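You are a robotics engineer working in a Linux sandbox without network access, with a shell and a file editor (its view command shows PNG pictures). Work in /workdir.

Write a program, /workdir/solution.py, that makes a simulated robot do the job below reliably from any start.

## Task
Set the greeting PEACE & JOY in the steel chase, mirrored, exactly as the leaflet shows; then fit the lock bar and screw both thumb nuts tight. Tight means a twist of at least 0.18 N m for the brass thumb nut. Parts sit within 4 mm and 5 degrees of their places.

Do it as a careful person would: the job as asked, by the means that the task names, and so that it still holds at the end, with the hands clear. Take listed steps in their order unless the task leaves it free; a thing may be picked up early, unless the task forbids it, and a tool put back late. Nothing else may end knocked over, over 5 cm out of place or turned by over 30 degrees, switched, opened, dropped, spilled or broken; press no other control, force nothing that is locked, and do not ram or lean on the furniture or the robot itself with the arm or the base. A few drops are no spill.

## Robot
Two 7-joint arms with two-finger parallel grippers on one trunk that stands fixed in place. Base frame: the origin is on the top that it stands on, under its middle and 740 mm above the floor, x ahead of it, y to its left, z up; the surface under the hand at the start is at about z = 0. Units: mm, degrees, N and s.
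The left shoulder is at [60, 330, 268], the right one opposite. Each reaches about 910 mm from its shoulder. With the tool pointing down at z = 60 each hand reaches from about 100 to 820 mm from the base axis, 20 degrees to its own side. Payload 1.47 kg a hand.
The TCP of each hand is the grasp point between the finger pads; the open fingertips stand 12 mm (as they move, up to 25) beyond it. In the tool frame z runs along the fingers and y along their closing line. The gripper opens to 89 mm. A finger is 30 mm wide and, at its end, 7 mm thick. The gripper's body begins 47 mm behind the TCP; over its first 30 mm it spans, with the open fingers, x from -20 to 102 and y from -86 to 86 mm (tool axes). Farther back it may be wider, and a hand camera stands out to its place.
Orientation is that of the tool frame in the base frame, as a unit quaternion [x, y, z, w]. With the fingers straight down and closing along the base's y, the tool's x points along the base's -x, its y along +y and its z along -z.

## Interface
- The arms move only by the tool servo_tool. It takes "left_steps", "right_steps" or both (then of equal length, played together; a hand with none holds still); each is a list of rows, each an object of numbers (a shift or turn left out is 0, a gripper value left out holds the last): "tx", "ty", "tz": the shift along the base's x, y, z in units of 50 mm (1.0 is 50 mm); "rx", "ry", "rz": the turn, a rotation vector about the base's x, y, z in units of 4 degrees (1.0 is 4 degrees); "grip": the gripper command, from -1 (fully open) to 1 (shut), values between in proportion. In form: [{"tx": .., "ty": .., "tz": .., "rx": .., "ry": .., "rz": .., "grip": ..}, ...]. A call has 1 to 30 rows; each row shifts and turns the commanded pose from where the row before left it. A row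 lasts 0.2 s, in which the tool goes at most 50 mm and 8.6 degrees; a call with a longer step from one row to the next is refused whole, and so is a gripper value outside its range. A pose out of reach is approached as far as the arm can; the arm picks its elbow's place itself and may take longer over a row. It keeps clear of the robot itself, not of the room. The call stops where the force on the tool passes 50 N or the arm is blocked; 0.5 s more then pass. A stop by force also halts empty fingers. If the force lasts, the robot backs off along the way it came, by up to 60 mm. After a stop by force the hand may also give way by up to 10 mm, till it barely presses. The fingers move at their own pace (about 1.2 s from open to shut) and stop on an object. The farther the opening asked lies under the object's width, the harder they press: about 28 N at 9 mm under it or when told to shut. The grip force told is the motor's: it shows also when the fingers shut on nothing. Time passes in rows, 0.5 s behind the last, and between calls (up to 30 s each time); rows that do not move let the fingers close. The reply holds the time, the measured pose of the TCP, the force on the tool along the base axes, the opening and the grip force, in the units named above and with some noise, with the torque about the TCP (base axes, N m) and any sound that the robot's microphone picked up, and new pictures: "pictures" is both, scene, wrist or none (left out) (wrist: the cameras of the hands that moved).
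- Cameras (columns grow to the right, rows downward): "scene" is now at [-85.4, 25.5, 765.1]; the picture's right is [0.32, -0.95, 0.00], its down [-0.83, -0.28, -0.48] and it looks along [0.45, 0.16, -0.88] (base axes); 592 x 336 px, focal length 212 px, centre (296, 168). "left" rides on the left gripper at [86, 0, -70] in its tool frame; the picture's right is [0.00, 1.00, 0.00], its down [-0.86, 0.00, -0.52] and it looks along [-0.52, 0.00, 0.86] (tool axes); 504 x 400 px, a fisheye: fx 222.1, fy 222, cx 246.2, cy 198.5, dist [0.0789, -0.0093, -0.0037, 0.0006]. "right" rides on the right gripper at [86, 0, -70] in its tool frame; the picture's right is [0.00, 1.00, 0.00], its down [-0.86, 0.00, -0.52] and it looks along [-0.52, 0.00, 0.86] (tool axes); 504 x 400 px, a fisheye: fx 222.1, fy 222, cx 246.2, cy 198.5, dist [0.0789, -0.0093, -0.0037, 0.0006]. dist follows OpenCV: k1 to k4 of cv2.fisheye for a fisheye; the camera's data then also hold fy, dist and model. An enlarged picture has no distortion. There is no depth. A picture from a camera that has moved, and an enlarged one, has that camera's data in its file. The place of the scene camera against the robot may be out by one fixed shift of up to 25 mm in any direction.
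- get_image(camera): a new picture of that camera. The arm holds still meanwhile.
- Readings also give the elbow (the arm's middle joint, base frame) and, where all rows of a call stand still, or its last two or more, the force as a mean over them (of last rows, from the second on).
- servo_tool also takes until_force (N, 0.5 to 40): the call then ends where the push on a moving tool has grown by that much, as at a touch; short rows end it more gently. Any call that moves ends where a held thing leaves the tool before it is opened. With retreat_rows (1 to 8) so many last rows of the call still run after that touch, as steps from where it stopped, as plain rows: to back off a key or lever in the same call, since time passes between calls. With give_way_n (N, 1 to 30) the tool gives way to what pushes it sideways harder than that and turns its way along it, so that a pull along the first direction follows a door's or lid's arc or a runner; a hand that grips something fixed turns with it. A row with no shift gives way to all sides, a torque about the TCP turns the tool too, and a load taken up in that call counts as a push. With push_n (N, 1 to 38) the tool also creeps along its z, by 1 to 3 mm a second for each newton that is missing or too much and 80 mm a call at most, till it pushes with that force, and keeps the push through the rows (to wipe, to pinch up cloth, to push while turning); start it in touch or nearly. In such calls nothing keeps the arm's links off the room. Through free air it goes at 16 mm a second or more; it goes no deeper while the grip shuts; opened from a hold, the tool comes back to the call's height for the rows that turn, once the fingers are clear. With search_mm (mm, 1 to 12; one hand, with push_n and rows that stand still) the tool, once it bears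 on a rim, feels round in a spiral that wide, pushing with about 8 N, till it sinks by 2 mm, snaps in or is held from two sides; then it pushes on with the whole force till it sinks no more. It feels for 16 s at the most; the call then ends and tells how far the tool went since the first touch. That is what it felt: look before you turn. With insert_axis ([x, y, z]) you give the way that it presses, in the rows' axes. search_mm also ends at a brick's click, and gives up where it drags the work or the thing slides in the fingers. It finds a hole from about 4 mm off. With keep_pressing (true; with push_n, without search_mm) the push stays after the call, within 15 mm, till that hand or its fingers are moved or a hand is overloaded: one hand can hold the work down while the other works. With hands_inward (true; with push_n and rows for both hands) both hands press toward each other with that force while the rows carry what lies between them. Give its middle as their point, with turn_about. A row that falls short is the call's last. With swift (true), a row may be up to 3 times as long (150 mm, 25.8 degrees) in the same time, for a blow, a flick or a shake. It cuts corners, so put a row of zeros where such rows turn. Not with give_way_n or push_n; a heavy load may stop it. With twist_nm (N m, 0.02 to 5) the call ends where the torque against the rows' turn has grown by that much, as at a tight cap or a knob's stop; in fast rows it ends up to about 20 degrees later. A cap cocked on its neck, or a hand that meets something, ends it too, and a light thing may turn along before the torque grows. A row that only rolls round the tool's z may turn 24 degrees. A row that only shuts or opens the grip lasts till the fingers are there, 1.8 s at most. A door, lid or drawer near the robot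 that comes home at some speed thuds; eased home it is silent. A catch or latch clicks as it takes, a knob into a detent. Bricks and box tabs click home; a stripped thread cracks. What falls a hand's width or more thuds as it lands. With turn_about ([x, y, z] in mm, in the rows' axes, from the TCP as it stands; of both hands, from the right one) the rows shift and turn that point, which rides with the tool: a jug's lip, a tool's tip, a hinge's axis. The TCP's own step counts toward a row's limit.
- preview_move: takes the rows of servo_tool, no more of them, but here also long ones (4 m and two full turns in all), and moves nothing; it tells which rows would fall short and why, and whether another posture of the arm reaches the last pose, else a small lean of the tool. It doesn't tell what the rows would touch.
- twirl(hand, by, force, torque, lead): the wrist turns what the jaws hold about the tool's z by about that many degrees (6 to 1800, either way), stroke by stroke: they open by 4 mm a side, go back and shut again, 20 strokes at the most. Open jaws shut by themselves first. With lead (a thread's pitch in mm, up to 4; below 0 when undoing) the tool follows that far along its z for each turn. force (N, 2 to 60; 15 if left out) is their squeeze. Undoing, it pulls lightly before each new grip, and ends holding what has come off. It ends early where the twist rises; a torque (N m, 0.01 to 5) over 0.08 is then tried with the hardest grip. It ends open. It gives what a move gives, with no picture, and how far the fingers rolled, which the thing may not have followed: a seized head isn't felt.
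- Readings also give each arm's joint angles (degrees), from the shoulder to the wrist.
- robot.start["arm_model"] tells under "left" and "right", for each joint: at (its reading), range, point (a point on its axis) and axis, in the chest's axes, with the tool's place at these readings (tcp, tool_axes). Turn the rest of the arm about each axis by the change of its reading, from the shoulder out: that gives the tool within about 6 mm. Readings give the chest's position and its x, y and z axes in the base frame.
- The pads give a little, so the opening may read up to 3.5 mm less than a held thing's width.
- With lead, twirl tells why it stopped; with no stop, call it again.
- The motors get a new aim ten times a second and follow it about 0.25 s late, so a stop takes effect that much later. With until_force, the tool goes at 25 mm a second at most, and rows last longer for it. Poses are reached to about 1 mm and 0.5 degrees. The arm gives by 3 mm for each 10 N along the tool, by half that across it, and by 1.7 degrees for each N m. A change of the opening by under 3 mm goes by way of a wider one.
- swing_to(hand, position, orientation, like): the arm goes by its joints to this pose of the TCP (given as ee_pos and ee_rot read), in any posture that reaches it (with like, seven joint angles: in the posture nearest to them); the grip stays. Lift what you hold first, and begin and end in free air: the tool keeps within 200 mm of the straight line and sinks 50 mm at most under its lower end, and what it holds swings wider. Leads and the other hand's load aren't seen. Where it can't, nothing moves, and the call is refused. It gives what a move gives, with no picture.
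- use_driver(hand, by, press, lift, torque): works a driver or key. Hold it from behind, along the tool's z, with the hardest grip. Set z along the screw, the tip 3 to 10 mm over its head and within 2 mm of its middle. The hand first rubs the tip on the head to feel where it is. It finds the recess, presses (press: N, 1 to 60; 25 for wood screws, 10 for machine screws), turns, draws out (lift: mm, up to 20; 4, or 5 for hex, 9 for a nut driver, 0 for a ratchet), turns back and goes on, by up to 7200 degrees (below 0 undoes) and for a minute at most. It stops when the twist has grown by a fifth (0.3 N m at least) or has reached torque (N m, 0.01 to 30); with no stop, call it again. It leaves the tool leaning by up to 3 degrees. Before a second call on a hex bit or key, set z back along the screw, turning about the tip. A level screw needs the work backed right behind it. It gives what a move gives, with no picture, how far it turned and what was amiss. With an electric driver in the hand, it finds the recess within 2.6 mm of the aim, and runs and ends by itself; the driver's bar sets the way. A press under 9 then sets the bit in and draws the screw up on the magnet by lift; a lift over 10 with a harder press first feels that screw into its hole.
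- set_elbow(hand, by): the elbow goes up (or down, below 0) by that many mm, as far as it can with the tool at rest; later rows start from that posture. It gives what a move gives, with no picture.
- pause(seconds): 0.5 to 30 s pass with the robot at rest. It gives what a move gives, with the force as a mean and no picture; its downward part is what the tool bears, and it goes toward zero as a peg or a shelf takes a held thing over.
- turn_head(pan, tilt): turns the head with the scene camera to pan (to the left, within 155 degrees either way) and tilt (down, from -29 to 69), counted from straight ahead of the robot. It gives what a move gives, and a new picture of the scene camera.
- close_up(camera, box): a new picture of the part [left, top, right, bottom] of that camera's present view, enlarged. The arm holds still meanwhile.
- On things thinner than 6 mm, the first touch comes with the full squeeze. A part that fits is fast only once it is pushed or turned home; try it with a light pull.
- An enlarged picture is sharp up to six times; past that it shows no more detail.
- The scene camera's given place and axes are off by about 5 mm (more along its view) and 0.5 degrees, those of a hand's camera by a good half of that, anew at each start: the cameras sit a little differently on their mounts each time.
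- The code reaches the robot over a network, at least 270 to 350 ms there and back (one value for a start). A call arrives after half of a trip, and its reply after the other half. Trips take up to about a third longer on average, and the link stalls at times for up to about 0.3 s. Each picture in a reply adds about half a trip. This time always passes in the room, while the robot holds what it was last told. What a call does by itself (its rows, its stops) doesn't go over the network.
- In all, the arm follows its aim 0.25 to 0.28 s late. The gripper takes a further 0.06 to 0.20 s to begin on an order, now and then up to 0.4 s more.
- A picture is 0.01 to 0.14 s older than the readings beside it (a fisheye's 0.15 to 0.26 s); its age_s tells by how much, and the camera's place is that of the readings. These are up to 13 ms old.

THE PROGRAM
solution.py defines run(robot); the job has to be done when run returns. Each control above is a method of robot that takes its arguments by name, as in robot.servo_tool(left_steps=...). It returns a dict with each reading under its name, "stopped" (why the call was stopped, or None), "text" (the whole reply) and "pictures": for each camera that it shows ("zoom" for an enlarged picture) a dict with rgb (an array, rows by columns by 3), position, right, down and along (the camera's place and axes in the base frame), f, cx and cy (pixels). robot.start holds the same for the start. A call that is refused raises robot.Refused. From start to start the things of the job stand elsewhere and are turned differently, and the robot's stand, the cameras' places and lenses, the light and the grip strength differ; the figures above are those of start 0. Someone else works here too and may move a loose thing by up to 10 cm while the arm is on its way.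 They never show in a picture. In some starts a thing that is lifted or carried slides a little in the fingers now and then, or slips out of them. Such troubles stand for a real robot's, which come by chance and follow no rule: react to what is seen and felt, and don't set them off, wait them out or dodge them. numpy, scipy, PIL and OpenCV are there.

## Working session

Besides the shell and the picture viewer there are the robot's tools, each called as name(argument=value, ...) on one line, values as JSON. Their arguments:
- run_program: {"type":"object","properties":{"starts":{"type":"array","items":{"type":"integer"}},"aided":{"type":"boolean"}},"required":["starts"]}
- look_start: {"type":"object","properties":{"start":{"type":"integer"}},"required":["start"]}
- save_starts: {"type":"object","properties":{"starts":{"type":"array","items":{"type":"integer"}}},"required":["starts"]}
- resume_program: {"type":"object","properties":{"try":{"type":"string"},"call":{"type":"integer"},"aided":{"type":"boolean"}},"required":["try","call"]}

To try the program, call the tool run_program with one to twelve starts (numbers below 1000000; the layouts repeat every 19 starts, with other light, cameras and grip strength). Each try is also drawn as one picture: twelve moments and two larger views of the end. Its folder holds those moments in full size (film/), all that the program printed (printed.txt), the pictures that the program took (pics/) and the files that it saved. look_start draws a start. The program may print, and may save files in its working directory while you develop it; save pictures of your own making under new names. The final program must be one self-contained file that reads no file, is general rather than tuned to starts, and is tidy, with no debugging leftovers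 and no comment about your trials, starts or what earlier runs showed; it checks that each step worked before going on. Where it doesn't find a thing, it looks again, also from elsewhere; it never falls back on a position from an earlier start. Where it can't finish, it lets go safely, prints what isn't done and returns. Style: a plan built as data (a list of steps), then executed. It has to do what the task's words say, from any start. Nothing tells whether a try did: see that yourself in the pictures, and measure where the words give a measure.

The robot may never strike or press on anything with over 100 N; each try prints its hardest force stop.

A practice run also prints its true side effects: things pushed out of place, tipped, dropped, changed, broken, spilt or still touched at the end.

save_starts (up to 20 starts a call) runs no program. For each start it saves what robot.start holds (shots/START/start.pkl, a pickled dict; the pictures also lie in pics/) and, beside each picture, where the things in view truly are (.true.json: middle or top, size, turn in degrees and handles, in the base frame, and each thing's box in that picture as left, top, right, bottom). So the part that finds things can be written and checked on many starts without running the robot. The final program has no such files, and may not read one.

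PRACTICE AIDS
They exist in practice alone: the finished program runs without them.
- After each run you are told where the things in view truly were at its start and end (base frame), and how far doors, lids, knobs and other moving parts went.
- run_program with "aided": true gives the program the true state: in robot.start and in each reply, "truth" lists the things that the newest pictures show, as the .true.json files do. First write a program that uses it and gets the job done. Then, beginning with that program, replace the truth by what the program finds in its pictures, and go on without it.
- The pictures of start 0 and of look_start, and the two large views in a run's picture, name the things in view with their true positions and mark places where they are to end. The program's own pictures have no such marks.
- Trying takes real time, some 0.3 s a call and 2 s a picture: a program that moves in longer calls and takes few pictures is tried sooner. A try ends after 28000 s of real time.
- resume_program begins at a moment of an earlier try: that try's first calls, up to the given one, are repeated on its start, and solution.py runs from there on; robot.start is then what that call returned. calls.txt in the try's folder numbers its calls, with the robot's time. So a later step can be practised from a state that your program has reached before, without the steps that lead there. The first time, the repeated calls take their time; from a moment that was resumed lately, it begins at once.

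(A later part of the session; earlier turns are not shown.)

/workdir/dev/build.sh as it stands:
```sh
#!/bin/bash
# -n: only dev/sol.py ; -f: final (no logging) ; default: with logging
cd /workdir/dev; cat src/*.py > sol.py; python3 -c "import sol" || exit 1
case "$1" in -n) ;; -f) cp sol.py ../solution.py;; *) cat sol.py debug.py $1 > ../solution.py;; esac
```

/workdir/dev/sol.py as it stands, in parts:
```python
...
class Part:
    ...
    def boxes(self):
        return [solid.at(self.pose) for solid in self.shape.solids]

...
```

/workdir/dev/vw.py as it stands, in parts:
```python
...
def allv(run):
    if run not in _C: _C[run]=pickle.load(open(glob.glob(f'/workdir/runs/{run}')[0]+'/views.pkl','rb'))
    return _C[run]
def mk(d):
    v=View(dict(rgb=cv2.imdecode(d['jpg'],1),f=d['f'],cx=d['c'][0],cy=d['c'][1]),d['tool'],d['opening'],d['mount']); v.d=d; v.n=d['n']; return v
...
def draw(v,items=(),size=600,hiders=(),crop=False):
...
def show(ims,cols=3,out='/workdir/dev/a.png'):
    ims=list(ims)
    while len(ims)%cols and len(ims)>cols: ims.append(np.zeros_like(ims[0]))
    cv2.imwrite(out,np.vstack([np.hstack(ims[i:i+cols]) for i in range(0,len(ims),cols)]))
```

```bash
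cd /workdir/dev/src && cat 50_hand.py 60_bench.py
```

```text
# ---------------------------------------------------------------------------------------------
# The hands
# ---------------------------------------------------------------------------------------------

DOWN = frame(pitch=180)   # fingers straight down and closing along y, camera toward -x
FULL_OPENING = 89.0
WRIST_BEHIND = 247.0
WIDE_BOX, FINGER_BOX = (150, 0, 342, 240), (170, 190, 322, 300)


class Setback(Exception):
    """Something went wrong that another attempt at the step may put right."""


@lru_cache(maxsize=None)
def hand_outline(opening):
    """Points on the hand in the tool frame, and the room that each of them needs."""
    tip, inner = fingertip(opening), opening / 2
    groups = (
        (np.linspace(-15, 15, 7), (inner, inner + 7), (tip, tip - 8), 0.8),
        (np.linspace(-10, 10, 4), (inner + 14,), (tip - 9, tip - 20), 0.0),
        ((-15, 15), (inner + 17, 55 + 0.35 * opening), (-45, -75), 6.0),
        ((-30, 30), (0, 25, 51), (-50, -150), 6.0),
        ((70, 86, 102), (0, 13), (-55, -90), 6.0),
        ((-45, 0, 45), (0, 45), (-170, -230, -290), 10.0),
    )
    rows = np.array([(x, side * y, z, room) for xs, ys, zs, room in groups
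                     for x, y, z, side in product(xs, ys, zs, (1, -1))])
    return rows[:, :3], rows[:, 3]


def clearance(poses, opening, boxes, load=None):
    """The least room to spare between the boxes and the hand with its load, at any of the poses."""
    outline, room = hand_outline(round(opening))
    if load:
        outline, room = np.vstack([outline, load.corners()]), np.r_[room, [3.0] * 8]
    points = np.array([transform(pose, outline) for pose in poses])
    return min((box.distance(points) - room).min() for box in boxes)


def backed(pose, by):
    return pose @ frame(z=-by)


def as_row(shift, turn):
    values = np.r_[shift / 50.0, turn / 4.0].tolist()
    return dict(zip(("tx", "ty", "tz", "rx", "ry", "rz"), values))


class Hand:
    """One arm with its gripper and camera; readings is shared and always holds the newest."""

    def __init__(self, robot, side, readings):
        self.robot, self.side, self.readings = robot, side, readings
        self.base = np.array(robot.start["arm_model"][side]["point"][0][:2])
        self.lens = robot.start["pictures"][side]
        self.mount = np.zeros(6)
        self.offsets = []
        self.load = None   # the part held, posed in the tool frame
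        self.load_width = 0.0

    @property
    def pose(self):
        pose = frame(*self.readings[f"{self.side}_ee_pos"])
        pose[:3, :3] = Rotation.from_quat(self.readings[f"{self.side}_ee_rot"]).as_matrix()
        return pose

    @property
    def opening(self):
        return self.readings[f"{self.side}_gripper_width"]

    def call(self, control, **arguments):
        reply = control(**arguments)
        self.readings.update(reply)
        return reply

    def servo(self, rows, **options):
        """Play rows, however many; returns why they were stopped, or None."""
        for first in range(0, len(rows), 30):
            steps = {f"{self.side}_steps": rows[first:first + 30]}
            stopped = self.call(self.robot.servo_tool, **steps, **options)["stopped"]
            if stopped:
                return stopped
        return None

    def rows(self, poses, stride, turn_stride=8.5):
        rows = []
        for start, end in zip([self.pose, *poses], poses):
            shift, turn = end[:3, 3] - start[:3, 3], turn_between(start, end)
            count = int(max(np.linalg.norm(shift) / stride, np.linalg.norm(turn) / turn_stride)) + 1
            rows += [as_row(shift / count, turn / count)] * count
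        return rows

    def check_load(self):
        if self.load and self.opening < self.load_width - 5:
            raise Setback(f"the {self.load.kind} slipped out of the fingers")

    def move(self, *poses, stride=48.0):
        """Go through the poses in free air."""
        stopped = self.servo(self.rows(poses, stride))
        self.check_load()
        if stopped or np.linalg.norm(self.pose[:3, 3] - poses[-1][:3, 3]) > 12:
            raise Setback(f"the {self.side} hand did not arrive: {stopped or 'out of reach'}")

    def settle(self, pose, within=0.4):
        """Take up what is left of the way to a pose."""
        for _ in range(3):
            if apart(self.pose, pose) > within or abs(self.pose[2, 3] - pose[2, 3]) > 1:
                self.move(pose, stride=10.0)

    def feel(self, pose, force=3.0, stride=2.0):
        """Go slowly toward a pose; True if something was touched on the way."""
        stopped = self.servo(self.rows([pose], stride), until_force=force)
        self.check_load()
        return bool(stopped)

    def grip(self, opening):
        self.servo([{"grip": float(np.clip(1 - 2 * opening / FULL_OPENING, -1, 1))}])

    def draw_back(self):
        """Leave the things on the table the way the fingers came."""
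        if self.pose[2, 3] < 80:
            self.move(backed(self.pose, 15), shifted(backed(self.pose, 40), (0, 0, 25)), stride=25)

    def reaches(self, poses):
        """Whether the arm can go through the poses from where it is."""
        steps = {f"{self.side}_steps": self.rows(poses, np.inf, np.inf)}
        try:
            return "fall short" not in self.robot.preview_move(**steps)["text"]
        except self.robot.Refused:
            return False

    def polar(self, pose):
        """A pose as radius, bearing, height, spin, pitch and roll about the arm's own base.

        Spin is the yaw less the bearing; the wrist can turn to any spin short of a half turn.
        """
        out = pose[:2, 3] - self.base
        yaw, pitch, roll = Rotation.from_matrix((pose @ DOWN)[:3, :3]).as_euler("ZYX", degrees=True)
        spin = wrapped(yaw - heading(out) + 180)
        return np.array([np.linalg.norm(out), heading(out), pose[2, 3], spin, pitch, roll])

    def posed(self, polar):
        radius, bearing, height, spin, pitch, roll = polar
        around = frame(*self.base, height, bearing)
        return around @ frame(radius, 0, 0, spin - 180, pitch, roll) @ DOWN

    def arc(self, corners, fineness=1.0):
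        """The poses on the way through polar corners, without the first."""
        poses = []
        for start, end in zip(corners, corners[1:]):
            radius, bearing, height, spin, pitch, roll = change = end - start
            length = np.linalg.norm([radius, np.radians(bearing) * max(start[0], end[0]), height])
            turn = np.linalg.norm([bearing + spin, pitch, roll])
            count = int(np.ceil(max(length / 44, turn / 7.9) * fineness - 1e-6))
            poses += [self.posed(start + change * (k + 1) / count) for k in range(count)]
        return poses

    def wrist(self, pose):
        return transform(pose, (0, 0, -WRIST_BEHIND))[:2] - self.base

    def wrist_radius(self, pose):
        return float(np.linalg.norm(self.wrist(pose)))

    def raise_elbow(self):
        """Bring the elbow back over the arm if it has swung out to a side."""
        x, y = unit(self.wrist(self.pose))
        if abs((self.readings[f"{self.side}_elbow"][:2] - self.base) @ (-y, x)) > 70:
            self.call(self.robot.set_elbow, hand=self.side, by=200)

    def look(self, box):
        picture = self.robot.close_up(camera=self.side, box=list(box))["pictures"]["zoom"]
        tool = tool_behind(picture)
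        self.offsets.append(self.pose[:3, 3] - tool[:3, 3])
        return View(picture, shifted(tool, np.median(self.offsets, axis=0)), self.opening, self.mount)

    def look_at(self, point, radius):
        """An enlarged picture of what lies within a radius of a point."""
        x, y, z = transform(inverse(self.pose @ frame(*CAMERA_AT) @ CAMERA_AXES), point)
        angle = np.arctan2(np.hypot(x, y), z)
        bent = angle * np.polyval([*self.lens["dist"][::-1], 1], angle ** 2)
        middle = (self.lens["cx"], self.lens["cy"]) + self.lens["f"] * bent * unit(np.array([x, y]))
        half = self.lens["f"] * np.arctan2(radius, np.linalg.norm([x, y, z]))
        middle = np.clip(middle, half, np.array(self.lens["rgb"].shape[1::-1]) - half)
        return self.look(np.r_[middle - half, middle + half].tolist())


# ---------------------------------------------------------------------------------------------
# The bench: what lies where, and how the hands get about on it
# ---------------------------------------------------------------------------------------------

TABLE = ((20, -200), (620, 720))
CARRY, HOVER = 43.0, 90.0
LOOKING_OPENING = 49.0

# Places from which the hands look over the table, as x, y, yaw and pitch; one list for each round.
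STATION_Z = 230.0
STATIONS = (
    {"right": ((410, 160, 0, -8), (410, -20, 0, -8), (300, 20, -90, 0), (190, -10, -179, 0),
               (170, 150, -179, -8)),
     "left": ((410, 350, -5, -8), (410, 500, 0, -8), (330, 330, -90, 0), (300, 490, -90, 15),
              (280, 320, -180, 0), (180, 520, -180, -8))},
    {"right": ((380, 90, -90, 0), (380, -60, -120, 0), (220, -50, -90, 0), (200, 90, 100, 0),
               (330, 170, 130, 0)),
     "left": ((420, 280, -40, -8), (420, 450, -30, -8), (380, 520, 90, -8), (210, 510, 90, -8),
              (290, 420, -150, -8))},
)
RESTS = {"left": frame(300, 495, 230, -145) @ DOWN, "right": frame(330, -140, 250, -145) @ DOWN}


class Bench:
    def __init__(self, robot):
        self.robot = robot
        readings = dict(robot.start)
        self.hands = [Hand(robot, side, readings) for side in ("right", "left")]
        self.chase = self.leaflet = None
        self.loose = []           # parts not yet fitted
        self.lines = [[], []]     # blocks in the chase
        self.bar = None           # once on the studs
        self.nuts = {}            # by the y of their studs
        self.checked = set()      # what has been found in order
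        self.span = (-50.0, 510.0)

    def furniture(self):
        """Boxes for the leaflet on its easel and for the unknown ground on both sides of the kit."""
        boxes = [Box(frame(), (-500, self.span[1] + 115, -10), (1000, 2000, 1000)),
                 Box(frame(), (-500, -2000, -10), (1000, self.span[0] - 80, 140))]
        if self.leaflet is not None:
            half = LEAFLET_WIDTH / 2 + 8
            sheet = self.leaflet @ frame(pitch=-LEAFLET_SLOPE)
            boxes.append(Box(sheet, (-100, -half, -130), (LEAFLET_LENGTH, half, 3)))
        return boxes

    def fitted(self):
        return [part for part in (*self.lines[0], *self.lines[1], self.bar, *self.nuts.values()) if part]

    def in_chase(self, part):
        return inverse(self.chase.pose) @ part.pose

    def put_chase(self, pose):
        """Enter a new pose of the chase, and with it of all that is fitted in it."""
        for part in self.fitted():
            part.pose = pose @ self.in_chase(part)
        self.chase = Part("chase", pose)

    def obstacles(self, but=None):
        parts = [self.chase, *self.fitted(), *self.loose]
        return self.furniture() + [box for part in parts if part and part is not but
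                                   for box in part.boxes()]

    # Getting about

    def routes(self, hand, start, end):
        """Polar corners of clear ways between two poses, the plainest first."""
        boxes = self.obstacles()
        room = min(clearance([start, end], hand.opening, boxes, hand.load) - 0.5, 2.0)
        tightest = min(hand.wrist_radius(start), hand.wrist_radius(end), 215) - 3
        first, last = hand.polar(start), hand.polar(end)
        for rise, radius, turn in product((0, 40, 130), (None, 380, 290, 230), range(3)):
            out, back = first.copy(), last.copy()
            if radius:
                out[0] = back[0] = radius
            if rise:
                out[2] = back[2] = max(first[2], last[2]) + rise - 39
            turned = ([], [np.r_[out[:3], last[3:]]], [np.r_[back[:3], first[3:]]])[turn]
            corners = [first, out, *turned, back, last]
            poses = [start, *hand.arc(corners)]
            if (min(map(hand.wrist_radius, poses)) > tightest
                    and clearance(poses, hand.opening, boxes, hand.load) > room):
                yield corners

    def travel(self, hand, end):
        for corners in islice(self.routes(hand, hand.pose, end), 10):
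            if hand.reaches([*hand.arc(corners, 0.3), end]):
                poses = np.array(hand.arc(corners) or [end])
                for stretch in np.array_split(poses, np.ceil(len(poses) / 8)):
                    hand.move(*stretch)
                    hand.raise_elbow()
                return
        raise Setback(f"the {hand.side} hand has no clear way to where it is needed")

    def make_way(self, hand):
        """Send the other hand to its rest."""
        for other in self.hands:
            if other is not hand and apart(other.pose, RESTS[other.side]) > 15:
                self.travel(other, RESTS[other.side])

    def overlook(self, hand, point, height=STATION_Z):
        """Bring a hand to where its camera looks down on a point."""
        hand.draw_back()
        hand.grip(LOOKING_OPENING)
        self.make_way(hand)
        radius, bearing = hand.polar(frame(*point))[:2]
        spins = sorted(range(-150, 151, 30), key=lambda spin: abs(spin - hand.polar(hand.pose)[3]))
        for nearer, spin in product((0, 60, 120), spins):
            pose = hand.posed([np.clip(radius - nearer, 230, 640), bearing, height, spin, 0, 0])
            in_view = transform(inverse(pose), point)[0] > -20
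            if in_view and clearance([pose], hand.opening, self.obstacles()) > 0:
                return self.travel(hand, pose)
        raise Setback(f"the {hand.side} hand has no room to look")

    def working_hand(self):
        return max(self.hands, key=lambda hand: apart(hand.pose, RESTS[hand.side]))

    # Finding things

    def tour(self, stations):
        """Pictures of the table from each station, and of each hand's fingers."""
        table, fingers = {}, {}
        for hand in self.hands:
            self.make_way(hand)
            hand.grip(LOOKING_OPENING)
            table[hand] = []
            for x, y, yaw, pitch in stations[hand.side]:
                self.travel(hand, frame(x, y, STATION_Z, yaw, pitch) @ DOWN)
                table[hand].append(hand.look(WIDE_BOX))
                if self.chase is None and hand not in fingers:
                    hand.mount[:] = 0
                    view = hand.look(FINGER_BOX)
                    if calibrate(view):
                        fingers[hand] = view
        return table, fingers

    def survey(self):
        """Look the whole table over, from other places too if anything is missing."""
        for stations in STATIONS:
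            table, fingers = self.tour(stations)
            views = sum(table.values(), [])
            chase = next(find_by_outline(views, "chase", TABLE, 0, 0.5), None)
            if chase is None:
                continue
            for hand, view in fingers.items():
                calibrate(view, table[hand], chase.pose)
            self.put_chase(fit(views, chase.shape, chase.pose)[0])
            self.leaflet = find_leaflet(views, ((380, -250), (640, 700)))
            self.loose = []
            self.note(views, TABLE)
            if not self.missing():
                return
        raise Setback(f"not found: {', '.join(self.missing()) if self.chase else 'the chase'}")

    def missing(self):
        kit = Counter([*LINES[0], *LINES[1], "bar", "nut", "nut"])
        return list((kit - Counter(part.kind for part in self.loose + self.fitted())).elements())

    def note(self, views, area):
        """Enter the loose parts that the views show in place of those known to lie there."""
        found = find_parts(views, area, [*self.furniture()[2:], *self.chase.boxes()])
        self.loose = found + [part for part in self.loose
                              if all(apart(part.pose, other.pose) > 18 for other in found)]
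        across = [*self.span, *(part.middle[1] for part in found)]
        self.span = min(across), max(across)

    def look_round(self, hand, point):
        """Rise and see what lies round a point."""
        self.overlook(hand, point)
        self.note([hand.look(WIDE_BOX)], (point[:2] - 170, point[:2] + 170))

    def track_chase(self, view, hiders=()):
        """Correct the chase's pose; False if it is not where it was."""
        hiders = [*hiders, *self.obstacles(self.chase)]
        pose, agreement = fit([view], self.chase.shape, self.chase.pose, hiders=hiders)
        if agreement > AGREED:
            self.put_chase(pose)
        return agreement > AGREED

    def sees(self, view, part, freedoms=LEVEL):
        """Whether a part is about where it is known to be; if so its pose is corrected."""
        pose, agreement = fit([view], part.shape, part.pose, freedoms, hiders=self.obstacles(part))
        if agreement > AGREED:
            part.pose = pose
        return agreement > AGREED
```

```bash
cd /workdir/dev/src && cat 70_handling.py 80_job.py; cat ../vw.py
```

```text
# ---------------------------------------------------------------------------------------------
# Handling: choosing a hand and a grip, picking up and putting down
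# ---------------------------------------------------------------------------------------------

@dataclass(eq=False)
class Grip:
    pose: np.ndarray   # of the tool in the part's frame
    width: float
    awkwardness: float = 0.0

    @property
    def opening(self):
        return self.width + 9


def fitting_grips(kind):
    """Grips from straight above with which a part can be put into the chase.

    The fingers stay above the rails and behind the face with which a block meets its neighbour.
    """
    if kind == "bar":
        width, back, tips, yaws = BAR_SIZE[0], 0.0, 2.0, (90, 270)
    elif kind == "nut":
        width, back, tips, yaws = NUT_SIZE[0], 0.0, 14.5, range(0, 360, 30)
    else:
        width, back, tips, yaws = BLOCK_LENGTH, 18 - WIDTHS[kind] / 2, 11.0, (0, 180)
    return [Grip(frame(back, 0, tips + fingertip(width), yaw) @ DOWN, width) for yaw in yaws]


def fetching_grips(part):
    """Grips across either pair of sides and at any lean, good for moving a part on the table."""
    grips = []
    for pitch, yaw, back in product((0, 15, -15, 25, -25, 40, -30, 55), range(0, 360, 90), (0, 9, -9)):
        width = part.shape.size[0 if yaw % 180 else 1]
        if width < 60:
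            tips = frame(yaw=yaw) @ frame(back, 0, 4 + 15 * abs(np.sin(np.radians(pitch))), 0, pitch)
            awkwardness = abs(pitch) / 20 + abs(back) / 15
            grips.append(Grip(tips @ DOWN @ frame(z=-fingertip(width)), width, awkwardness))
    return grips


def strain(bench, hand, pose):
    """How near a pose is to the limits of an arm's reach; above 1 it is out of reach."""
    radius = hand.wrist_radius(pose)
    others = [np.linalg.norm(pose[:2, 3] - other.base) for other in bench.hands if other is not hand]
    return max(205 / radius, radius / 690, 160 / min(others), abs(hand.polar(pose)[3]) / 168)


def effort(bench, hand, part, grip, poses):
    """How hard it is for a hand to come down to a part's poses; infinite if it cannot."""
    tools = [pose @ grip.pose for pose in poses]
    worst = max(strain(bench, hand, tool) for tool in tools)
    if worst > 1:
        return np.inf
    approach = [backed(tools[0], by) for by in (0, 15, 45, HOVER)]
    room = clearance(approach, grip.opening, bench.obstacles(part))
    return worst + max(4 - room, 0) / 10 if room > -0.1 else np.inf


def choose(bench, parts, grips, ways):
    """One of the parts, a hand, a grip and the first way (poses for the part) they can manage."""
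    holds = [(effort(bench, hand, part, grip, [part.pose]) + grip.awkwardness, part, hand, grip)
             for part, hand, grip in product(parts, bench.hands, grips)]
    for cost, part, hand, grip in sorted(holds, key=lambda hold: hold[0]):
        if cost == np.inf:
            break
        grasp = part.pose @ grip.pose
        lifted = shifted(grasp, (0, 0, CARRY))
        for way in islice((way for way in ways if effort(bench, hand, part, grip, way) < np.inf), 12):
            bench.make_way(hand)
            there = next(bench.routes(hand, hand.pose, backed(grasp, HOVER)), None)
            picking = there and [*hand.arc(there, 0.2), grasp, lifted]
            if not (picking and hand.reaches(picking)):
                break
            tools = [pose @ grip.pose for pose in way]
            onward = next(bench.routes(hand, lifted, shifted(tools[0], (0, 0, CARRY))), None)
            if onward and hand.reaches([*picking, *hand.arc(onward, 0.2), *tools]):
                return part, hand, grip, way
    return None


def confirm(bench, hand, part):
    """Make sure that a loose part is still where it was seen; else look for it and start over."""
    if not bench.sees(hand.look_at(part.middle, 40 + max(part.shape.size) / 2), part):
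        bench.loose.remove(part)
        bench.look_round(hand, part.middle)
        raise Setback(f"the {part.kind} is not where it was")


def pick(bench, hand, part, grip):
    bench.travel(hand, backed(part.pose @ grip.pose, HOVER))
    hand.grip(grip.opening)
    confirm(bench, hand, part)
    grasp = part.pose @ grip.pose
    hand.move(backed(grasp, 24), stride=25)
    hand.settle(backed(grasp, 22), within=0.8)
    touched = hand.feel(grasp, stride=4)
    confirm(bench, hand, part)
    if touched and hand.pose[2, 3] > grasp[2, 3] + 2:
        bench.look_round(hand, part.middle)
        raise Setback(f"the fingers met something beside the {part.kind}")
    hand.grip(0)
    if abs(hand.opening - grip.width + 1) > 3:
        raise Setback(f"the {part.kind} is not between the fingers")
    bench.loose.remove(part)
    if part.kind == "nut":
        part.pose = part.pose @ frame(yaw=yaw_of(grip.pose))
    hand.load, hand.load_width = Part(part.kind, inverse(hand.pose) @ part.pose), hand.opening
    hand.move(shifted(hand.pose, (0, 0, CARRY)), stride=15)


def release(hand, floor):
    """Let go of the load; returns the part as it should now stand."""
    pose = hand.pose @ hand.load.pose
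    part, hand.load = Part(hand.load.kind, frame(*pose[:2, 3], floor, yaw_of(pose))), None
    hand.grip(hand.opening + 9)
    return part


def measure_load(hand, view):
    pose, agreement = fit_held(view, hand.load)
    if agreement < AGREED:
        raise Setback(f"the {hand.load.kind} has shifted in the fingers")
    hand.load.pose = pose


def put_down(bench, hand, pose):
    """Stand the load on the table."""
    bench.travel(hand, shifted(pose, (0, 0, CARRY)) @ inverse(hand.load.pose))
    held, agreement = fit_held(hand.look_at(hand.pose[:3, 3], 75), hand.load)
    if agreement > AGREED:
        hand.load.pose = held
    hand.feel(shifted(pose, (0, 0, 5)) @ inverse(hand.load.pose), stride=5)
    hand.feel(shifted(pose, (0, 0, -1)) @ inverse(hand.load.pose), stride=1)
    bench.loose.append(release(hand, 0))
    hand.draw_back()


def free_spots(bench, part):
    """Points of the table with room round them, the handiest first."""
    points = np.array(list(product(np.arange(140, 460, 15.0), np.arange(*bench.span, 15.0), [5.0])))
    room = np.min([box.distance(points) for box in bench.obstacles(part)], axis=0)
    room -= np.hypot(*part.shape.size[:2]) / 2
    cost = np.linalg.norm(points - part.middle, axis=1) - 15 * np.minimum(room, 25)
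    spots = []
    for point in points[np.argsort(cost)][room[np.argsort(cost)] > 8]:
        if all(np.linalg.norm(point - spot) > 35 for spot in spots):
            spots.append(point)
    return spots


def move_aside(bench, part, suits):
    """Move a part to a free place that suits."""
    poses = [frame(x, y, 0, yaw_of(part.pose) + turn) for x, y, _ in free_spots(bench, part)
             for turn in (0, 60, -60, 120, -120, 180)]
    ways = [[pose] for pose in islice(filter(suits, poses), 40)]
    choice = choose(bench, [part], fetching_grips(part), ways)
    if not choice:
        raise Setback(f"neither hand can get at the {part.kind}")
    _, hand, grip, (pose,) = choice
    pick(bench, hand, part, grip)
    put_down(bench, hand, pose)


def bring(bench, kind, way_in_chase):
    """Take up a part and hold it over the chase; returns the hand and the way it can go on."""
    grips = fitting_grips(kind)
    ways = [[bench.chase.pose @ pose for pose in way] for way in way_in_chase]

    def suits(pose):
        return any(strain(bench, hand, pose @ grip.pose) < 0.9
                   and effort(bench, hand, parts[0], grip, [pose]) < 0.95
                   and effort(bench, hand, parts[0], grip, ways[-1]) < np.inf
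                   for hand in bench.hands for grip in grips)

    for _ in range(3):
        if all(part.kind != kind for part in bench.loose):
            bench.survey()
        parts = [part for part in bench.loose if part.kind == kind]
        for part in parts:
            if part.shape.period == 180:
                turn = yaw_of(ways[0][0]) - yaw_of(part.pose) + (90 if kind == "bar" else 0)
                part.pose = part.pose @ frame(yaw=turn - wrapped(turn, 180))
        choice = choose(bench, parts, grips, ways)
        if choice:
            break
        move_aside(bench, parts[0], suits)
    else:
        raise Setback(f"neither hand can bring the {kind} to its place")
    part, hand, grip, way = choice
    way = [inverse(bench.chase.pose) @ pose for pose in way]
    pick(bench, hand, part, grip)
    above = bench.chase.pose @ shifted(way[0], (0, 0, max(CARRY - way[0][2, 3], 8)))
    bench.travel(hand, above @ grip.pose)
    if kind == "nut":
        way = [pose @ frame(yaw=yaw_of(grip.pose)) for pose in way]
    view = hand.look_at(above[:3, 3], 85)
    measure_load(hand, view)
    if not bench.track_chase(view, Part(kind, view.tool @ hand.load.pose).boxes()):
        bench.checked.discard("table")
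        raise Setback("the chase is not where it was")
    return hand, [bench.chase.pose @ pose @ inverse(hand.load.pose) for pose in way]


def free_hand(bench, hand):
    """After a setback: put down what a hand still holds, or look for what it has lost."""
    if hand.load and hand.opening < hand.load_width - 5:
        hand.load = None
        bench.look_round(hand, hand.pose[:3, 3])
    elif hand.load:
        part = Part(hand.load.kind, hand.pose @ hand.load.pose)
        hand.move(shifted(hand.pose, (0, 0, max(CARRY - part.pose[2, 3], 0))), stride=10)
        for (x, y, _), turn in product(free_spots(bench, part), (0, 60, -60)):
            pose = frame(x, y, 0, yaw_of(part.pose) + turn)
            if effort(bench, hand, part, Grip(inverse(hand.load.pose), hand.opening), [pose]) < 0.95:
                return put_down(bench, hand, pose)
        raise Setback(f"there is no room to put the {part.kind} down")
    elif hand.pose[2, 3] < 80:
        hand.grip(max(hand.opening + 6, 30))
        hand.draw_back()


# ---------------------------------------------------------------------------------------------
# The job
# ---------------------------------------------------------------------------------------------

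BAR_TOP = BED_Z + BAR_SIZE[2]
NUT_TORQUE, THREAD_PITCH = 0.3, 1.0
ATTEMPTS = 6


def home_x(line, index):
    """Where the middle of a block belongs along the chase."""
    widths = [WIDTHS[kind] for kind in LINES[line]]
    return WALL_X + sum(widths[:index]) + widths[index] / 2


def sits(bench, part, place):
    """Whether a part is well within the tolerance of a place in the chase."""
    error = inverse(place) @ bench.in_chase(part)
    turn = wrapped(yaw_of(error), part.shape.period) if part.shape.period else 0
    return np.linalg.norm(error[:3, 3]) < 2.8 and abs(turn) < 3.5


def insert(hand, seat, rim):
    """Lower the load to a seat that lies rim below a narrow mouth, feeling for the mouth if need be."""
    above = shifted(seat, (0, 0, rim + 3))
    hand.move(above, stride=10)
    hand.settle(above, within=0.35)
    hand.feel(seat, stride=1.2)
    for width in (3, 5):
        if hand.pose[2, 3] > seat[2, 3] + 2.5:
            hand.servo([{}] * 3, push_n=6, search_mm=width)
            hand.check_load()
            hand.move(shifted(hand.pose, (0, 0, 2)), stride=2)
            hand.feel(shifted(hand.pose, (0, 0, seat[2, 3] - hand.pose[2, 3])), stride=1.2)
    if hand.pose[2, 3] > seat[2, 3] + 2.5:
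        raise Setback(f"the {hand.load.kind} does not go in")


def find_everything(bench):
    bench.survey()
    bench.checked.add("table")


def set_block(bench, line, index):
    """Lower a block into its channel behind the others and slide them all toward the wall.

    Where the hand cannot reach that far it only makes room for the next block, which pushes on.
    """
    kinds, blocks = LINES[line], bench.lines[line]
    half, home = WIDTHS[kinds[index]] / 2, home_x(line, index)
    end = bench.in_chase(blocks[-1])[0, 3] + WIDTHS[blocks[-1].kind] / 2 if blocks else WALL_X
    spare = RAIL_END_X + 4 - WIDTHS[kinds[index + 1]] - half - home if kinds[index + 1:] else 0
    ways = [[frame(x, LINE_Y[line], BED_Z + 0.5) for x in (max(stop, end + half) + 3.5, stop)]
            for stop in home + np.linspace(0, spare, int(np.ceil(spare / 15)) + 1)]
    hand, (entry, stop) = bring(bench, kinds[index], ways)
    insert(hand, entry, RAIL_Z - BED_Z - 0.5)
    along = bench.chase.pose[:3, 0]
    slide = (stop[:3, 3] - hand.pose[:3, 3]) @ along - 0.7
    hand.feel(shifted(hand.pose, slide * along), force=5, stride=2)
    block = release(hand, BED_Z)
    hand.draw_back()
    seen = bench.sees(hand.look_at(block.middle, 70), block)
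    x = bench.in_chase(block)[0, 3]
    for earlier, other in enumerate(blocks):
        other.pose = bench.chase.pose @ frame(x - home + home_x(line, earlier), LINE_Y[line], BED_Z)
    if not (seen and sits(bench, block, frame(x, LINE_Y[line], BED_Z))):
        bench.look_round(hand, block.middle)
        raise Setback("the block does not sit in its channel")
    blocks.append(block)


def proof_lines(bench):
    """Check every block against the leaflet; from the first that is amiss a line is set anew."""
    hand, middle = bench.working_hand(), bench.chase.middle
    bench.overlook(hand, middle, 190)
    view = hand.look_at(middle, 140)
    if not bench.track_chase(view):
        bench.checked.discard("table")
        raise Setback("the chase is not where it was")
    for line, blocks in enumerate(bench.lines):
        for index, block in enumerate(blocks):
            place = frame(home_x(line, index), LINE_Y[line], BED_Z)
            if not (bench.sees(view, block) and sits(bench, block, place)):
                raise Setback(f"block {index + 1} of line {line + 1} is out of place")
    bench.checked.add("lines")


def fit_bar(bench):
    """Thread the bar on the studs as far as the fingers can follow it, then press it home."""
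    hand, (seat,) = bring(bench, "bar", [[frame(STUD_X, 0, STUD_Z - 5)]])
    insert(hand, seat, 5)
    bar = release(hand, BED_Z)
    hand.draw_back()
    seen = bench.sees(hand.look_at(bar.middle, 85), bar)
    hand.grip(4)
    press = frame(*transform(bench.chase.pose, (STUD_X + 5, 0, BAR_TOP + fingertip(4))),
                  yaw_of(hand.pose @ DOWN)) @ DOWN
    hand.move(backed(press, 28), stride=20)
    hand.feel(backed(press, -1.5), force=6, stride=2)
    down = hand.pose[2, 3] < press[2, 3] + 2
    hand.draw_back()
    if not (seen and down and sits(bench, bar, frame(STUD_X, 0, BED_Z))):
        raise Setback("the bar does not lie on the bed")
    bench.bar = bar


def start_nut(bench, stud_y):
    ways = [[frame(STUD_X, stud_y, STUD_Z - 6, yaw)] for yaw in range(0, 360, 90)]
    hand, (seat,) = bring(bench, "nut", ways)
    insert(hand, seat, 6)
    hand.servo([{}] * 3, push_n=5)
    bench.nuts[stud_y] = release(hand, STUD_Z - 6)


def tighten_nut(bench, stud_y):
    """Turn a nut down onto the bar till it takes the torque, centring on it anew for each bout."""
    hand, nut = bench.working_hand(), bench.nuts[stud_y]
    for _ in range(8):
        if not bench.sees(hand.look_at(nut.middle, 45), nut, (0, 1, 2)):
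            raise Setback("the nut is not on its stud")
        height = max(nut.pose[2, 3], BAR_TOP + 2) + 14.5 + fingertip(NUT_SIZE[0])
        hand.settle(frame(*nut.pose[:2, 3], height, yaw_of(hand.pose @ DOWN)) @ DOWN, within=0.6)
        reply = hand.call(bench.robot.twirl, hand=hand.side, by=1800, torque=NUT_TORQUE, lead=THREAD_PITCH)
        nut.pose[2, 3] = max(nut.pose[2, 3] - 2.5, BAR_TOP)
        if "torque asked for" in (reply["stopped"] or ""):
            break
    else:
        raise Setback("the nut does not get tight")
    hand.draw_back()
    seen = bench.sees(hand.look_at(nut.middle, 45), nut, (0, 1, 2))
    if not (seen and sits(bench, nut, frame(STUD_X, stud_y, BAR_TOP))):
        raise Setback("the nut is not down on the bar")
    bench.checked.add(stud_y)


def rest_hands(bench):
    hand = bench.working_hand()
    bench.make_way(hand)
    hand.draw_back()
    bench.travel(hand, RESTS[hand.side])
    bench.checked.add("hands")


@dataclass(frozen=True)
class Step:
    title: str
    action: Callable     # does the step, or raises Setback
    is_done: Callable


def build_plan():
    def checked(what):
        return lambda bench: what in bench.checked

    def block_step(line, index):
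        return Step(f"set {LINES[line][index]} as block {index + 1} of line {line + 1}",
                    lambda bench: set_block(bench, line, index),
                    lambda bench: len(bench.lines[line]) > index)

    def nut_steps(name, y):
        return [Step(f"put the {name} thumb nut on its stud", lambda bench: start_nut(bench, y),
                     lambda bench: y in bench.nuts),
                Step(f"screw the {name} thumb nut tight", lambda bench: tighten_nut(bench, y), checked(y))]

    return [
        Step("find the chase and the parts", find_everything, checked("table")),
        *(block_step(line, index) for line, kinds in enumerate(LINES) for index in range(len(kinds))),
        Step("check both lines", proof_lines, checked("lines")),
        Step("fit the lock bar", fit_bar, lambda bench: bench.bar is not None),
        *nut_steps("upper", STUD_Y[0]),
        *nut_steps("lower", STUD_Y[1]),
        Step("take the hands clear", rest_hands, checked("hands")),
    ]


def carry_out(bench, step):
    try:
        step.action(bench)
    except (Setback, bench.robot.Refused) as setback:
        print(f"{step.title}: {setback}")
        for hand in bench.hands:
            free_hand(bench, hand)


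def run(robot):
    bench, plan, attempts = Bench(robot), build_plan(), Counter()
    while left := [step for step in plan if not step.is_done(bench)]:
        attempts[left[0]] += 1
        if attempts[left[0]] > ATTEMPTS:
            print("Not done:", "; ".join(step.title for step in left))
            return
        carry_out(bench, left[0])
    print("Done: the greeting is set and locked.")
import sol,pickle,glob
from sol import *
np.set_printoptions(suppress=True,linewidth=200,precision=2)
_C={}
def allv(run):
    if run not in _C: _C[run]=pickle.load(open(glob.glob(f'/workdir/runs/{run}')[0]+'/views.pkl','rb'))
    return _C[run]
def mk(d):
    v=View(dict(rgb=cv2.imdecode(d['jpg'],1),f=d['f'],cx=d['c'][0],cy=d['c'][1]),d['tool'],d['opening'],d['mount']); v.d=d; v.n=d['n']; return v
def V(run,n): return mk([d for d in allv(run) if d['n']==n][0])
def P(T,tool=False):
    e=Rotation.from_matrix((T@DOWN if tool else T)[:3,:3]).as_euler('ZYX',degrees=True); return '(%.1f %.1f %.1f|%.1f %.1f %.1f)'%(*T[:3,3],*e)
def draw(v,items=(),size=600,hiders=(),crop=False):
    z=size/504; c0=np.array([252.,252.])
    ms=[(Match(v,SHAPES[k],q,1.2,[*v.fingers,*hiders]),q) for k,q in items]
    if crop and ms:
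        px=v.project(Part(*items[0]).corners()); c0=(px.min(0)+px.max(0))/2; z=size/(np.ptp(px,axis=0).max()*1.5)
    im=cv2.warpAffine(v.rgb[...,::-1],np.array([[z,0,size/2-z*c0[0]],[0,z,size/2-z*c0[1]]]),(size,size),flags=cv2.INTER_CUBIC).clip(0,255).astype(np.uint8)
    for m,q in ms:
        if len(m.points):
            for u,hh in zip(v.project(transform(q,m.points)),m.hits(q)): cv2.circle(im,tuple(((u-c0)*z+size/2).round().astype(int).tolist()),1,(0,int(255*hh),int(255*(1-hh))),-1)
    return im
def show(ims,cols=3,out='/workdir/dev/a.png'):
    ims=list(ims)
    while len(ims)%cols and len(ims)>cols: ims.append(np.zeros_like(ims[0]))
    cv2.imwrite(out,np.vstack([np.hstack(ims[i:i+cols]) for i in range(0,len(ims),cols)]))
```

```bash
cd /workdir && ls runs | tail -8; for s in 0 1 4 5; do echo == $s; grep PRINT runs/010_start$s/out.txt | cut -c1-150; done; grep -n "fit the lock" runs/010_start0/out.txt | head -3
```

```text
006_start9
007_start1
008_start1
009_start1
010_start0
010_start1
010_start4
010_start5
== 0
PRINT fit the lock bar: the bar is not where it was
PRINT fit the lock bar: the chase is not where it was
PRINT fit the lock bar: the chase is not where it was
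PRINT fit the lock bar: the bar slipped out of the fingers
PRINT fit the lock bar: the chase is not where it was
PRINT fit the lock bar: the chase is not where it was
PRINT Not done: fit the lock bar; put the upper thumb nut on its stud; screw the upper thumb nut tight; put the lower thumb nut on its stud; screw the
== 1
PRINT check both lines: block 1 of line 2 is out of place
PRINT check both lines: block 1 of line 2 is out of place
PRINT fit the lock bar: the chase is not where it was
PRINT fit the lock bar: the chase is not where it was
PRINT fit the lock bar: the chase is not where it was
PRINT fit the lock bar: the chase is not where it was
PRINT fit the lock bar: the chase is not where it was
PRINT fit the lock bar: the chase is not where it was
PRINT Not done: find the chase and the parts; fit the lock bar; put the upper thumb nut on its stud; screw the upper thumb nut tight; put the lower th
== 4
PRINT set star as block 1 of line 1: the star is not where it was
PRINT set spacer as block 7 of line 2: the spacer slipped out of the fingers
PRINT fit the lock bar: the chase is not where it was
== 5
PRINT fit the lock bar: the chase is not where it was
PRINT fit the lock bar: the chase is not where it was
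PRINT fit the lock bar: the chase is not where it was
PRINT fit the lock bar: the chase is not where it was
PRINT fit the lock bar: the chase is not where it was
PRINT fit the lock bar: the chase is not where it was
PRINT Not done: find the chase and the parts; fit the lock bar; put the upper thumb nut on its stud; screw the upper thumb nut tight; put the lower th
922:== fit the lock bar cpu 23
936:PRINT fit the lock bar: the bar is not where it was
937:== fit the lock bar cpu 24
```

```bash
cd /workdir && awk '/== check both/,0' runs/010_start0/out.txt | grep -v "settle\|travel\." | head -50 | cut -c1-210
```

```text
== check both lines cpu 22
#489 t684 L overlook.grip [1] (228.0 153.4 110.6|-100.5 -0.4 -0.3)  w 49.1 F [-0.5, -0.6, 0.0] J3 24  
   v492 track_chase ['chase'] (272.3 219.7 0.0|-102.4 0.0 0.0) d (0.3 -0.8 0.0|-0.2 0.0 0.0) a 0.74 
   v492 sees ['star'] (319.8 301.6 8.0|-102.2 0.0 0.0) d (0.1 0.4 0.0|0.2 0.0 0.0) a 0.95 in chase (-90.1 28.9 8.0|0.2 0.0 0.0)
   v492 sees ['E'] (314.2 275.9 8.0|-102.3 0.0 0.0) d (-0.1 0.3 0.0|0.1 0.0 0.0) a 0.99 in chase (-63.9 28.8 8.0|0.1 0.0 0.0)
   v492 sees ['C'] (308.5 251.8 8.0|-101.9 0.0 0.0) d (-0.4 -0.0 0.0|0.5 0.0 0.0) a 1.00 in chase (-39.1 28.5 8.0|0.5 0.0 0.0)
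   v492 sees ['A'] (302.5 222.7 8.0|-102.1 0.0 0.0) d (-0.7 0.4 0.0|0.3 0.0 0.0) a 0.93 in chase (-9.4 28.9 8.0|0.3 0.0 0.0)
   v492 sees ['E'] (295.9 195.7 8.0|-102.3 0.0 0.0) d (-0.8 -0.3 0.0|0.1 0.0 0.0) a 0.82 in chase (18.4 28.2 8.0|0.1 0.0 0.0)
   v492 sees ['P'] (290.8 172.4 8.0|-102.4 0.0 0.0) d (-1.0 -0.3 0.0|0.0 0.0 0.0) a 0.81 in chase (42.2 28.2 8.0|0.0 0.0 0.0)
   v492 sees ['star'] (285.6 145.2 8.0|-102.3 0.0 0.0) d (-0.8 0.3 0.0|0.2 0.0 0.0) a 0.92 in chase (70.0 28.9 8.0|0.1 0.0 0.0)
   v492 sees ['spacer'] (264.2 316.0 8.0|-102.3 0.0 0.0) d (0.0 -0.1 0.0|0.1 0.0 0.0) a 1.00 in chase (-92.3 -28.6 8.0|0.1 0.0 0.0)
   v492 sees ['tree'] (259.1 291.1 8.0|-102.3 0.0 0.0) d (-0.1 0.3 0.0|0.1 0.0 0.0) a 0.98 in chase (-66.9 -28.2 8.0|0.1 0.0 0.0)
   v492 sees ['Y'] (252.8 264.6 8.0|-102.4 0.0 0.0) d (-0.3 -0.2 0.0|0.0 0.0 0.0) a 0.98 in chase (-39.7 -28.7 8.0|0.0 0.0 0.0)
   v492 sees ['O'] (246.6 235.5 8.0|-102.2 0.0 0.0) d (-0.6 -0.0 0.0|0.1 0.0 0.0) a 1.00 in chase (-9.9 -28.5 8.0|0.1 0.0 0.0)
   v492 sees ['J'] (241.1 211.4 8.0|-102.2 0.0 0.0) d (-0.8 -0.2 0.0|0.2 0.0 0.0) a 0.85 in chase (14.9 -28.7 8.0|0.2 0.0 0.0)
   v492 sees ['&'] (235.9 185.0 8.0|-102.2 0.0 0.0) d (-1.0 0.3 0.0|0.2 0.0 0.0) a 0.85 in chase (41.7 -28.2 8.0|0.2 0.0 0.0)
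   v492 sees ['spacer'] (229.1 155.6 8.0|-102.1 0.0 0.0) d (-0.8 0.8 0.0|0.2 0.0 0.0) a 0.93 in chase (71.9 -28.4 8.0|0.2 0.0 0.0)
== fit the lock bar cpu 23
#499 t696 L pick.grip [1] (423.9 318.6 116.7|96.9 0.1 0.1)  w 36.9 F [-0.3, -0.2, -0.3] J3 -38  
   v500 sees ['bar'] (423.5 317.9 0.0|7.1 0.0 0.0) d (0.1 -0.2 0.0|0.1 0.0 0.0) a 0.95 
#501 t698 L pick.move [3] (424.2 317.5 51.0|97.4 0.1 0.2)  w 36.9 F [-0.1, -0.2, 0.4] J3 -40  
#503 t701 L pick.feel [6, 3.0] (422.1 318.8 26.7|97.4 0.0 -0.2)  w 36.9 F [0.0, 0.1, -0.5] J3 -38  
   v504 sees ['bar'] (424.5 317.8 0.0|8.9 0.0 0.0) d (0.9 -0.2 0.0|1.8 0.0 0.0) a 0.16 
#505 t704 L draw_back.move [3] (422.3 319.3 90.4|97.4 0.0 -0.2)  w 36.9 F [0.8, 0.8, 0.7] J3 -39  
#506 t705 L overlook.grip [1] (422.4 319.2 90.3|97.4 0.0 -0.2)  w 49.2 F [0.0, 1.1, -0.4] J3 -39  
PRINT fit the lock bar: the bar is not where it was
== fit the lock bar cpu 24
#515 t714 L pick.grip [1] (447.3 403.1 116.9|97.4 0.0 -0.2)  w 37.1 F [0.1, 0.0, 0.2] J3 -38  
   v516 sees ['bar'] (447.1 403.5 0.0|7.9 0.0 0.0) d (0.3 0.5 0.0|0.0 0.0 0.0) a 0.96 
#517 t715 L pick.move [3] (448.4 404.5 51.2|98.0 0.0 0.0)  w 37.1 F [0.4, -0.2, 0.3] J3 -37  
#521 t720 L pick.feel [6, 3.0] (447.4 403.2 27.8|97.9 0.0 0.0)  w 37.1 F [-0.4, 0.3, 0.7] J3 -34  
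   v522 sees ['bar'] (447.2 403.2 0.0|7.9 0.0 0.0) d (0.0 -0.3 0.0|0.0 0.0 0.0) a 0.97 
#523 t722 L pick.grip [1] (447.4 403.0 28.0|97.9 0.0 -0.2)  w 27.9 F [0.5, -0.4, 0.7] J3 -34  
#524 t724 L pick.move [3] (447.5 402.9 70.5|98.0 0.0 0.0) load (-216.6 131.5 42.5|110.4 0.2 0.0) w 27.9 F [0.7, -0.2, -1.2] J3 -37  
   v528 best_fit ['bar'] (251.4 119.8 42.1|-102.7 0.2 -0.6) d (0.3 0.5 -0.0|-0.0 0.0 -0.3) a 0.74 in chase (102.0 1.0 42.1|-0.3 0.2 -0.6)
   v528 best_fit ['bar'] (251.4 119.8 42.1|-102.7 0.2 -0.6) d (0.3 1.1 0.0|-0.0 -0.0 3.7) a 0.75 in chase (102.0 1.0 42.1|-0.3 0.2 -0.6)
   v528 best_fit ['bar'] (251.4 119.8 42.1|-102.6 0.2 -0.5) d (0.3 -0.1 -0.1|-0.0 0.0 -4.2) a 0.73 in chase (102.0 1.0 42.1|-0.3 0.2 -0.5)
   v528 best_fit ['bar'] (253.6 119.4 39.8|-102.5 0.2 -4.9) d (0.3 4.3 -1.7|0.1 -0.0 4.4) a 0.30 in chase (102.0 3.2 39.8|-0.1 0.2 -4.9)
   v528 best_fit ['bar'] (249.3 119.6 46.4|-103.6 0.3 4.8) d (1.0 -2.1 4.5|-1.0 -0.1 -3.9) a 0.55 in chase (102.8 -1.0 46.4|-1.2 0.3 4.8)
   v528 best_fit ['bar'] (252.2 118.9 37.5|-104.3 -0.2 -12.7) d (1.1 4.7 -3.8|-1.6 0.1 2.6) a 0.30 in chase (102.8 2.0 37.5|-1.9 -0.2 -12.7)
   v528 best_fit ['bar'] (249.8 119.5 48.9|-103.4 0.3 7.7) d (0.9 -1.4 7.0|-0.8 -0.1 -7.1) a 0.43 in chase (102.7 -0.5 48.9|-1.1 0.3 7.7)
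   v528 best_fit ['bar'] (248.4 120.4 43.2|-102.8 0.2 0.4) d (0.4 1.4 1.0|-0.1 0.0 0.6) a 0.62 in chase (102.2 -2.1 43.2|-0.4 0.2 0.4)
   v528 best_fit ['bar'] (247.6 120.7 41.5|-102.6 0.2 -2.2) d (0.3 1.2 -0.6|0.0 0.0 2.1) a 0.55 in chase (102.1 -2.9 41.5|-0.2 0.2 -2.2)
   v528 best_fit ['bar'] (245.9 120.8 43.9|-103.0 0.2 1.2) d (0.6 -1.6 1.8|-0.3 -0.0 -2.5) a 0.64 in chase (102.3 -4.6 43.9|-0.6 0.2 1.2)
   v528 best_fit ['bar'] (249.0 120.1 38.3|-103.0 0.2 -6.8) d (0.6 3.9 -3.4|-0.3 0.0 2.5) a 0.40 in chase (102.3 -1.4 38.3|-0.6 0.2 -6.8)
   v528 best_fit ['bar'] (246.8 120.0 46.9|-103.7 0.3 5.8) d (1.1 -0.6 4.7|-1.1 -0.1 -3.0) a 0.55 in chase (102.8 -3.5 46.9|-1.4 0.3 5.8)
   v528 best_fit ['bar'] (248.8 119.7 38.9|-104.3 -0.2 -12.1) d (1.0 4.8 -2.3|-1.7 0.1 3.2) a 0.29 in chase (102.7 -1.5 38.9|-1.9 -0.2 -12.1)
   v528 best_fit ['bar'] (247.4 120.5 49.1|-102.8 0.2 9.2) d (0.5 0.1 6.8|-0.2 -0.0 -5.5) a 0.38 in chase (102.2 -3.0 49.1|-0.4 0.2 9.2)
   v528 best_fit ['bar'] (251.7 119.8 42.1|-102.7 0.2 -0.7) d (0.3 -3.2 -0.0|-0.0 0.0 -0.4) a 0.73 in chase (102.1 1.3 42.1|-0.3 0.2 -0.7)
   v528 best_fit ['bar'] (256.1 118.8 41.2|-102.7 0.2 -2.4) d (0.3 1.9 -0.8|-0.0 0.0 1.9) a 0.54 in chase (102.1 5.8 41.2|-0.3 0.2 -2.4)
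```

```bash
cd /workdir/dev && ./build.sh -n && for s in 0 1 4 5; do grep "track_chase" ../runs/010_start$s/out.txt | awk '{printf "%s:%s ", $1, $(NF)}'; echo; done; cat > q.py <<'E'
from vw import *
ims=[]
for run in ('010_start0','010_start1','010_start4','010_start5'):
    d=[d for d in allv(run) if d['load'] and d['load'][0]=='bar'][0]
    v=mk(d)
    hid=[b for k,p in d['fitted'] for b in Part(k,p).boxes()]+Part('bar',v.tool@d['load'][1]).boxes()
    ims.append(draw(v,[('chase',d['chase'])],hiders=hid,size=650))
show(ims,2)
E
python3 q.py
```

```text
v68:0.89 v94:0.91 v122:0.92 v151:0.99 v197:0.98 v224:0.95 v253:0.96 v280:0.99 v314:0.66 v370:0.86 v397:0.92 v422:1.00 v448:0.84 v478:1.00 v492:0.74 v528:0.00 v609:0.00 v702:0.00 v779:0.00 
v69:0.87 v98:0.97 v125:0.80 v155:0.98 v202:0.90 v229:0.90 v252:0.90 v280:0.95 v303:0.95 v329:0.91 v358:1.00 v389:0.91 v420:0.77 v446:0.92 v460:0.77 v464:0.92 v468:0.97 v484:0.00 v565:0.00 v644:0.00 v723:0.00 v808:0.00 v889:0.00 
v86:0.97 v115:0.95 v144:0.97 v175:0.84 v238:0.90 v269:0.73 v300:1.00 v324:0.97 v348:0.97 v400:0.82 v432:0.90 v466:0.88 v500:0.98 v601:0.98 v618:0.78 v639:0.00 
v73:0.84 v101:0.83 v126:0.83 v155:0.92 v208:0.95 v235:0.96 v261:0.72 v292:0.97 v316:0.90 v369:0.96 v422:0.84 v453:1.00 v480:0.66 v509:1.00 v523:0.91 v541:0.00 v620:0.00 v700:0.00 v776:0.00 v853:0.00 v930:0.00 
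```

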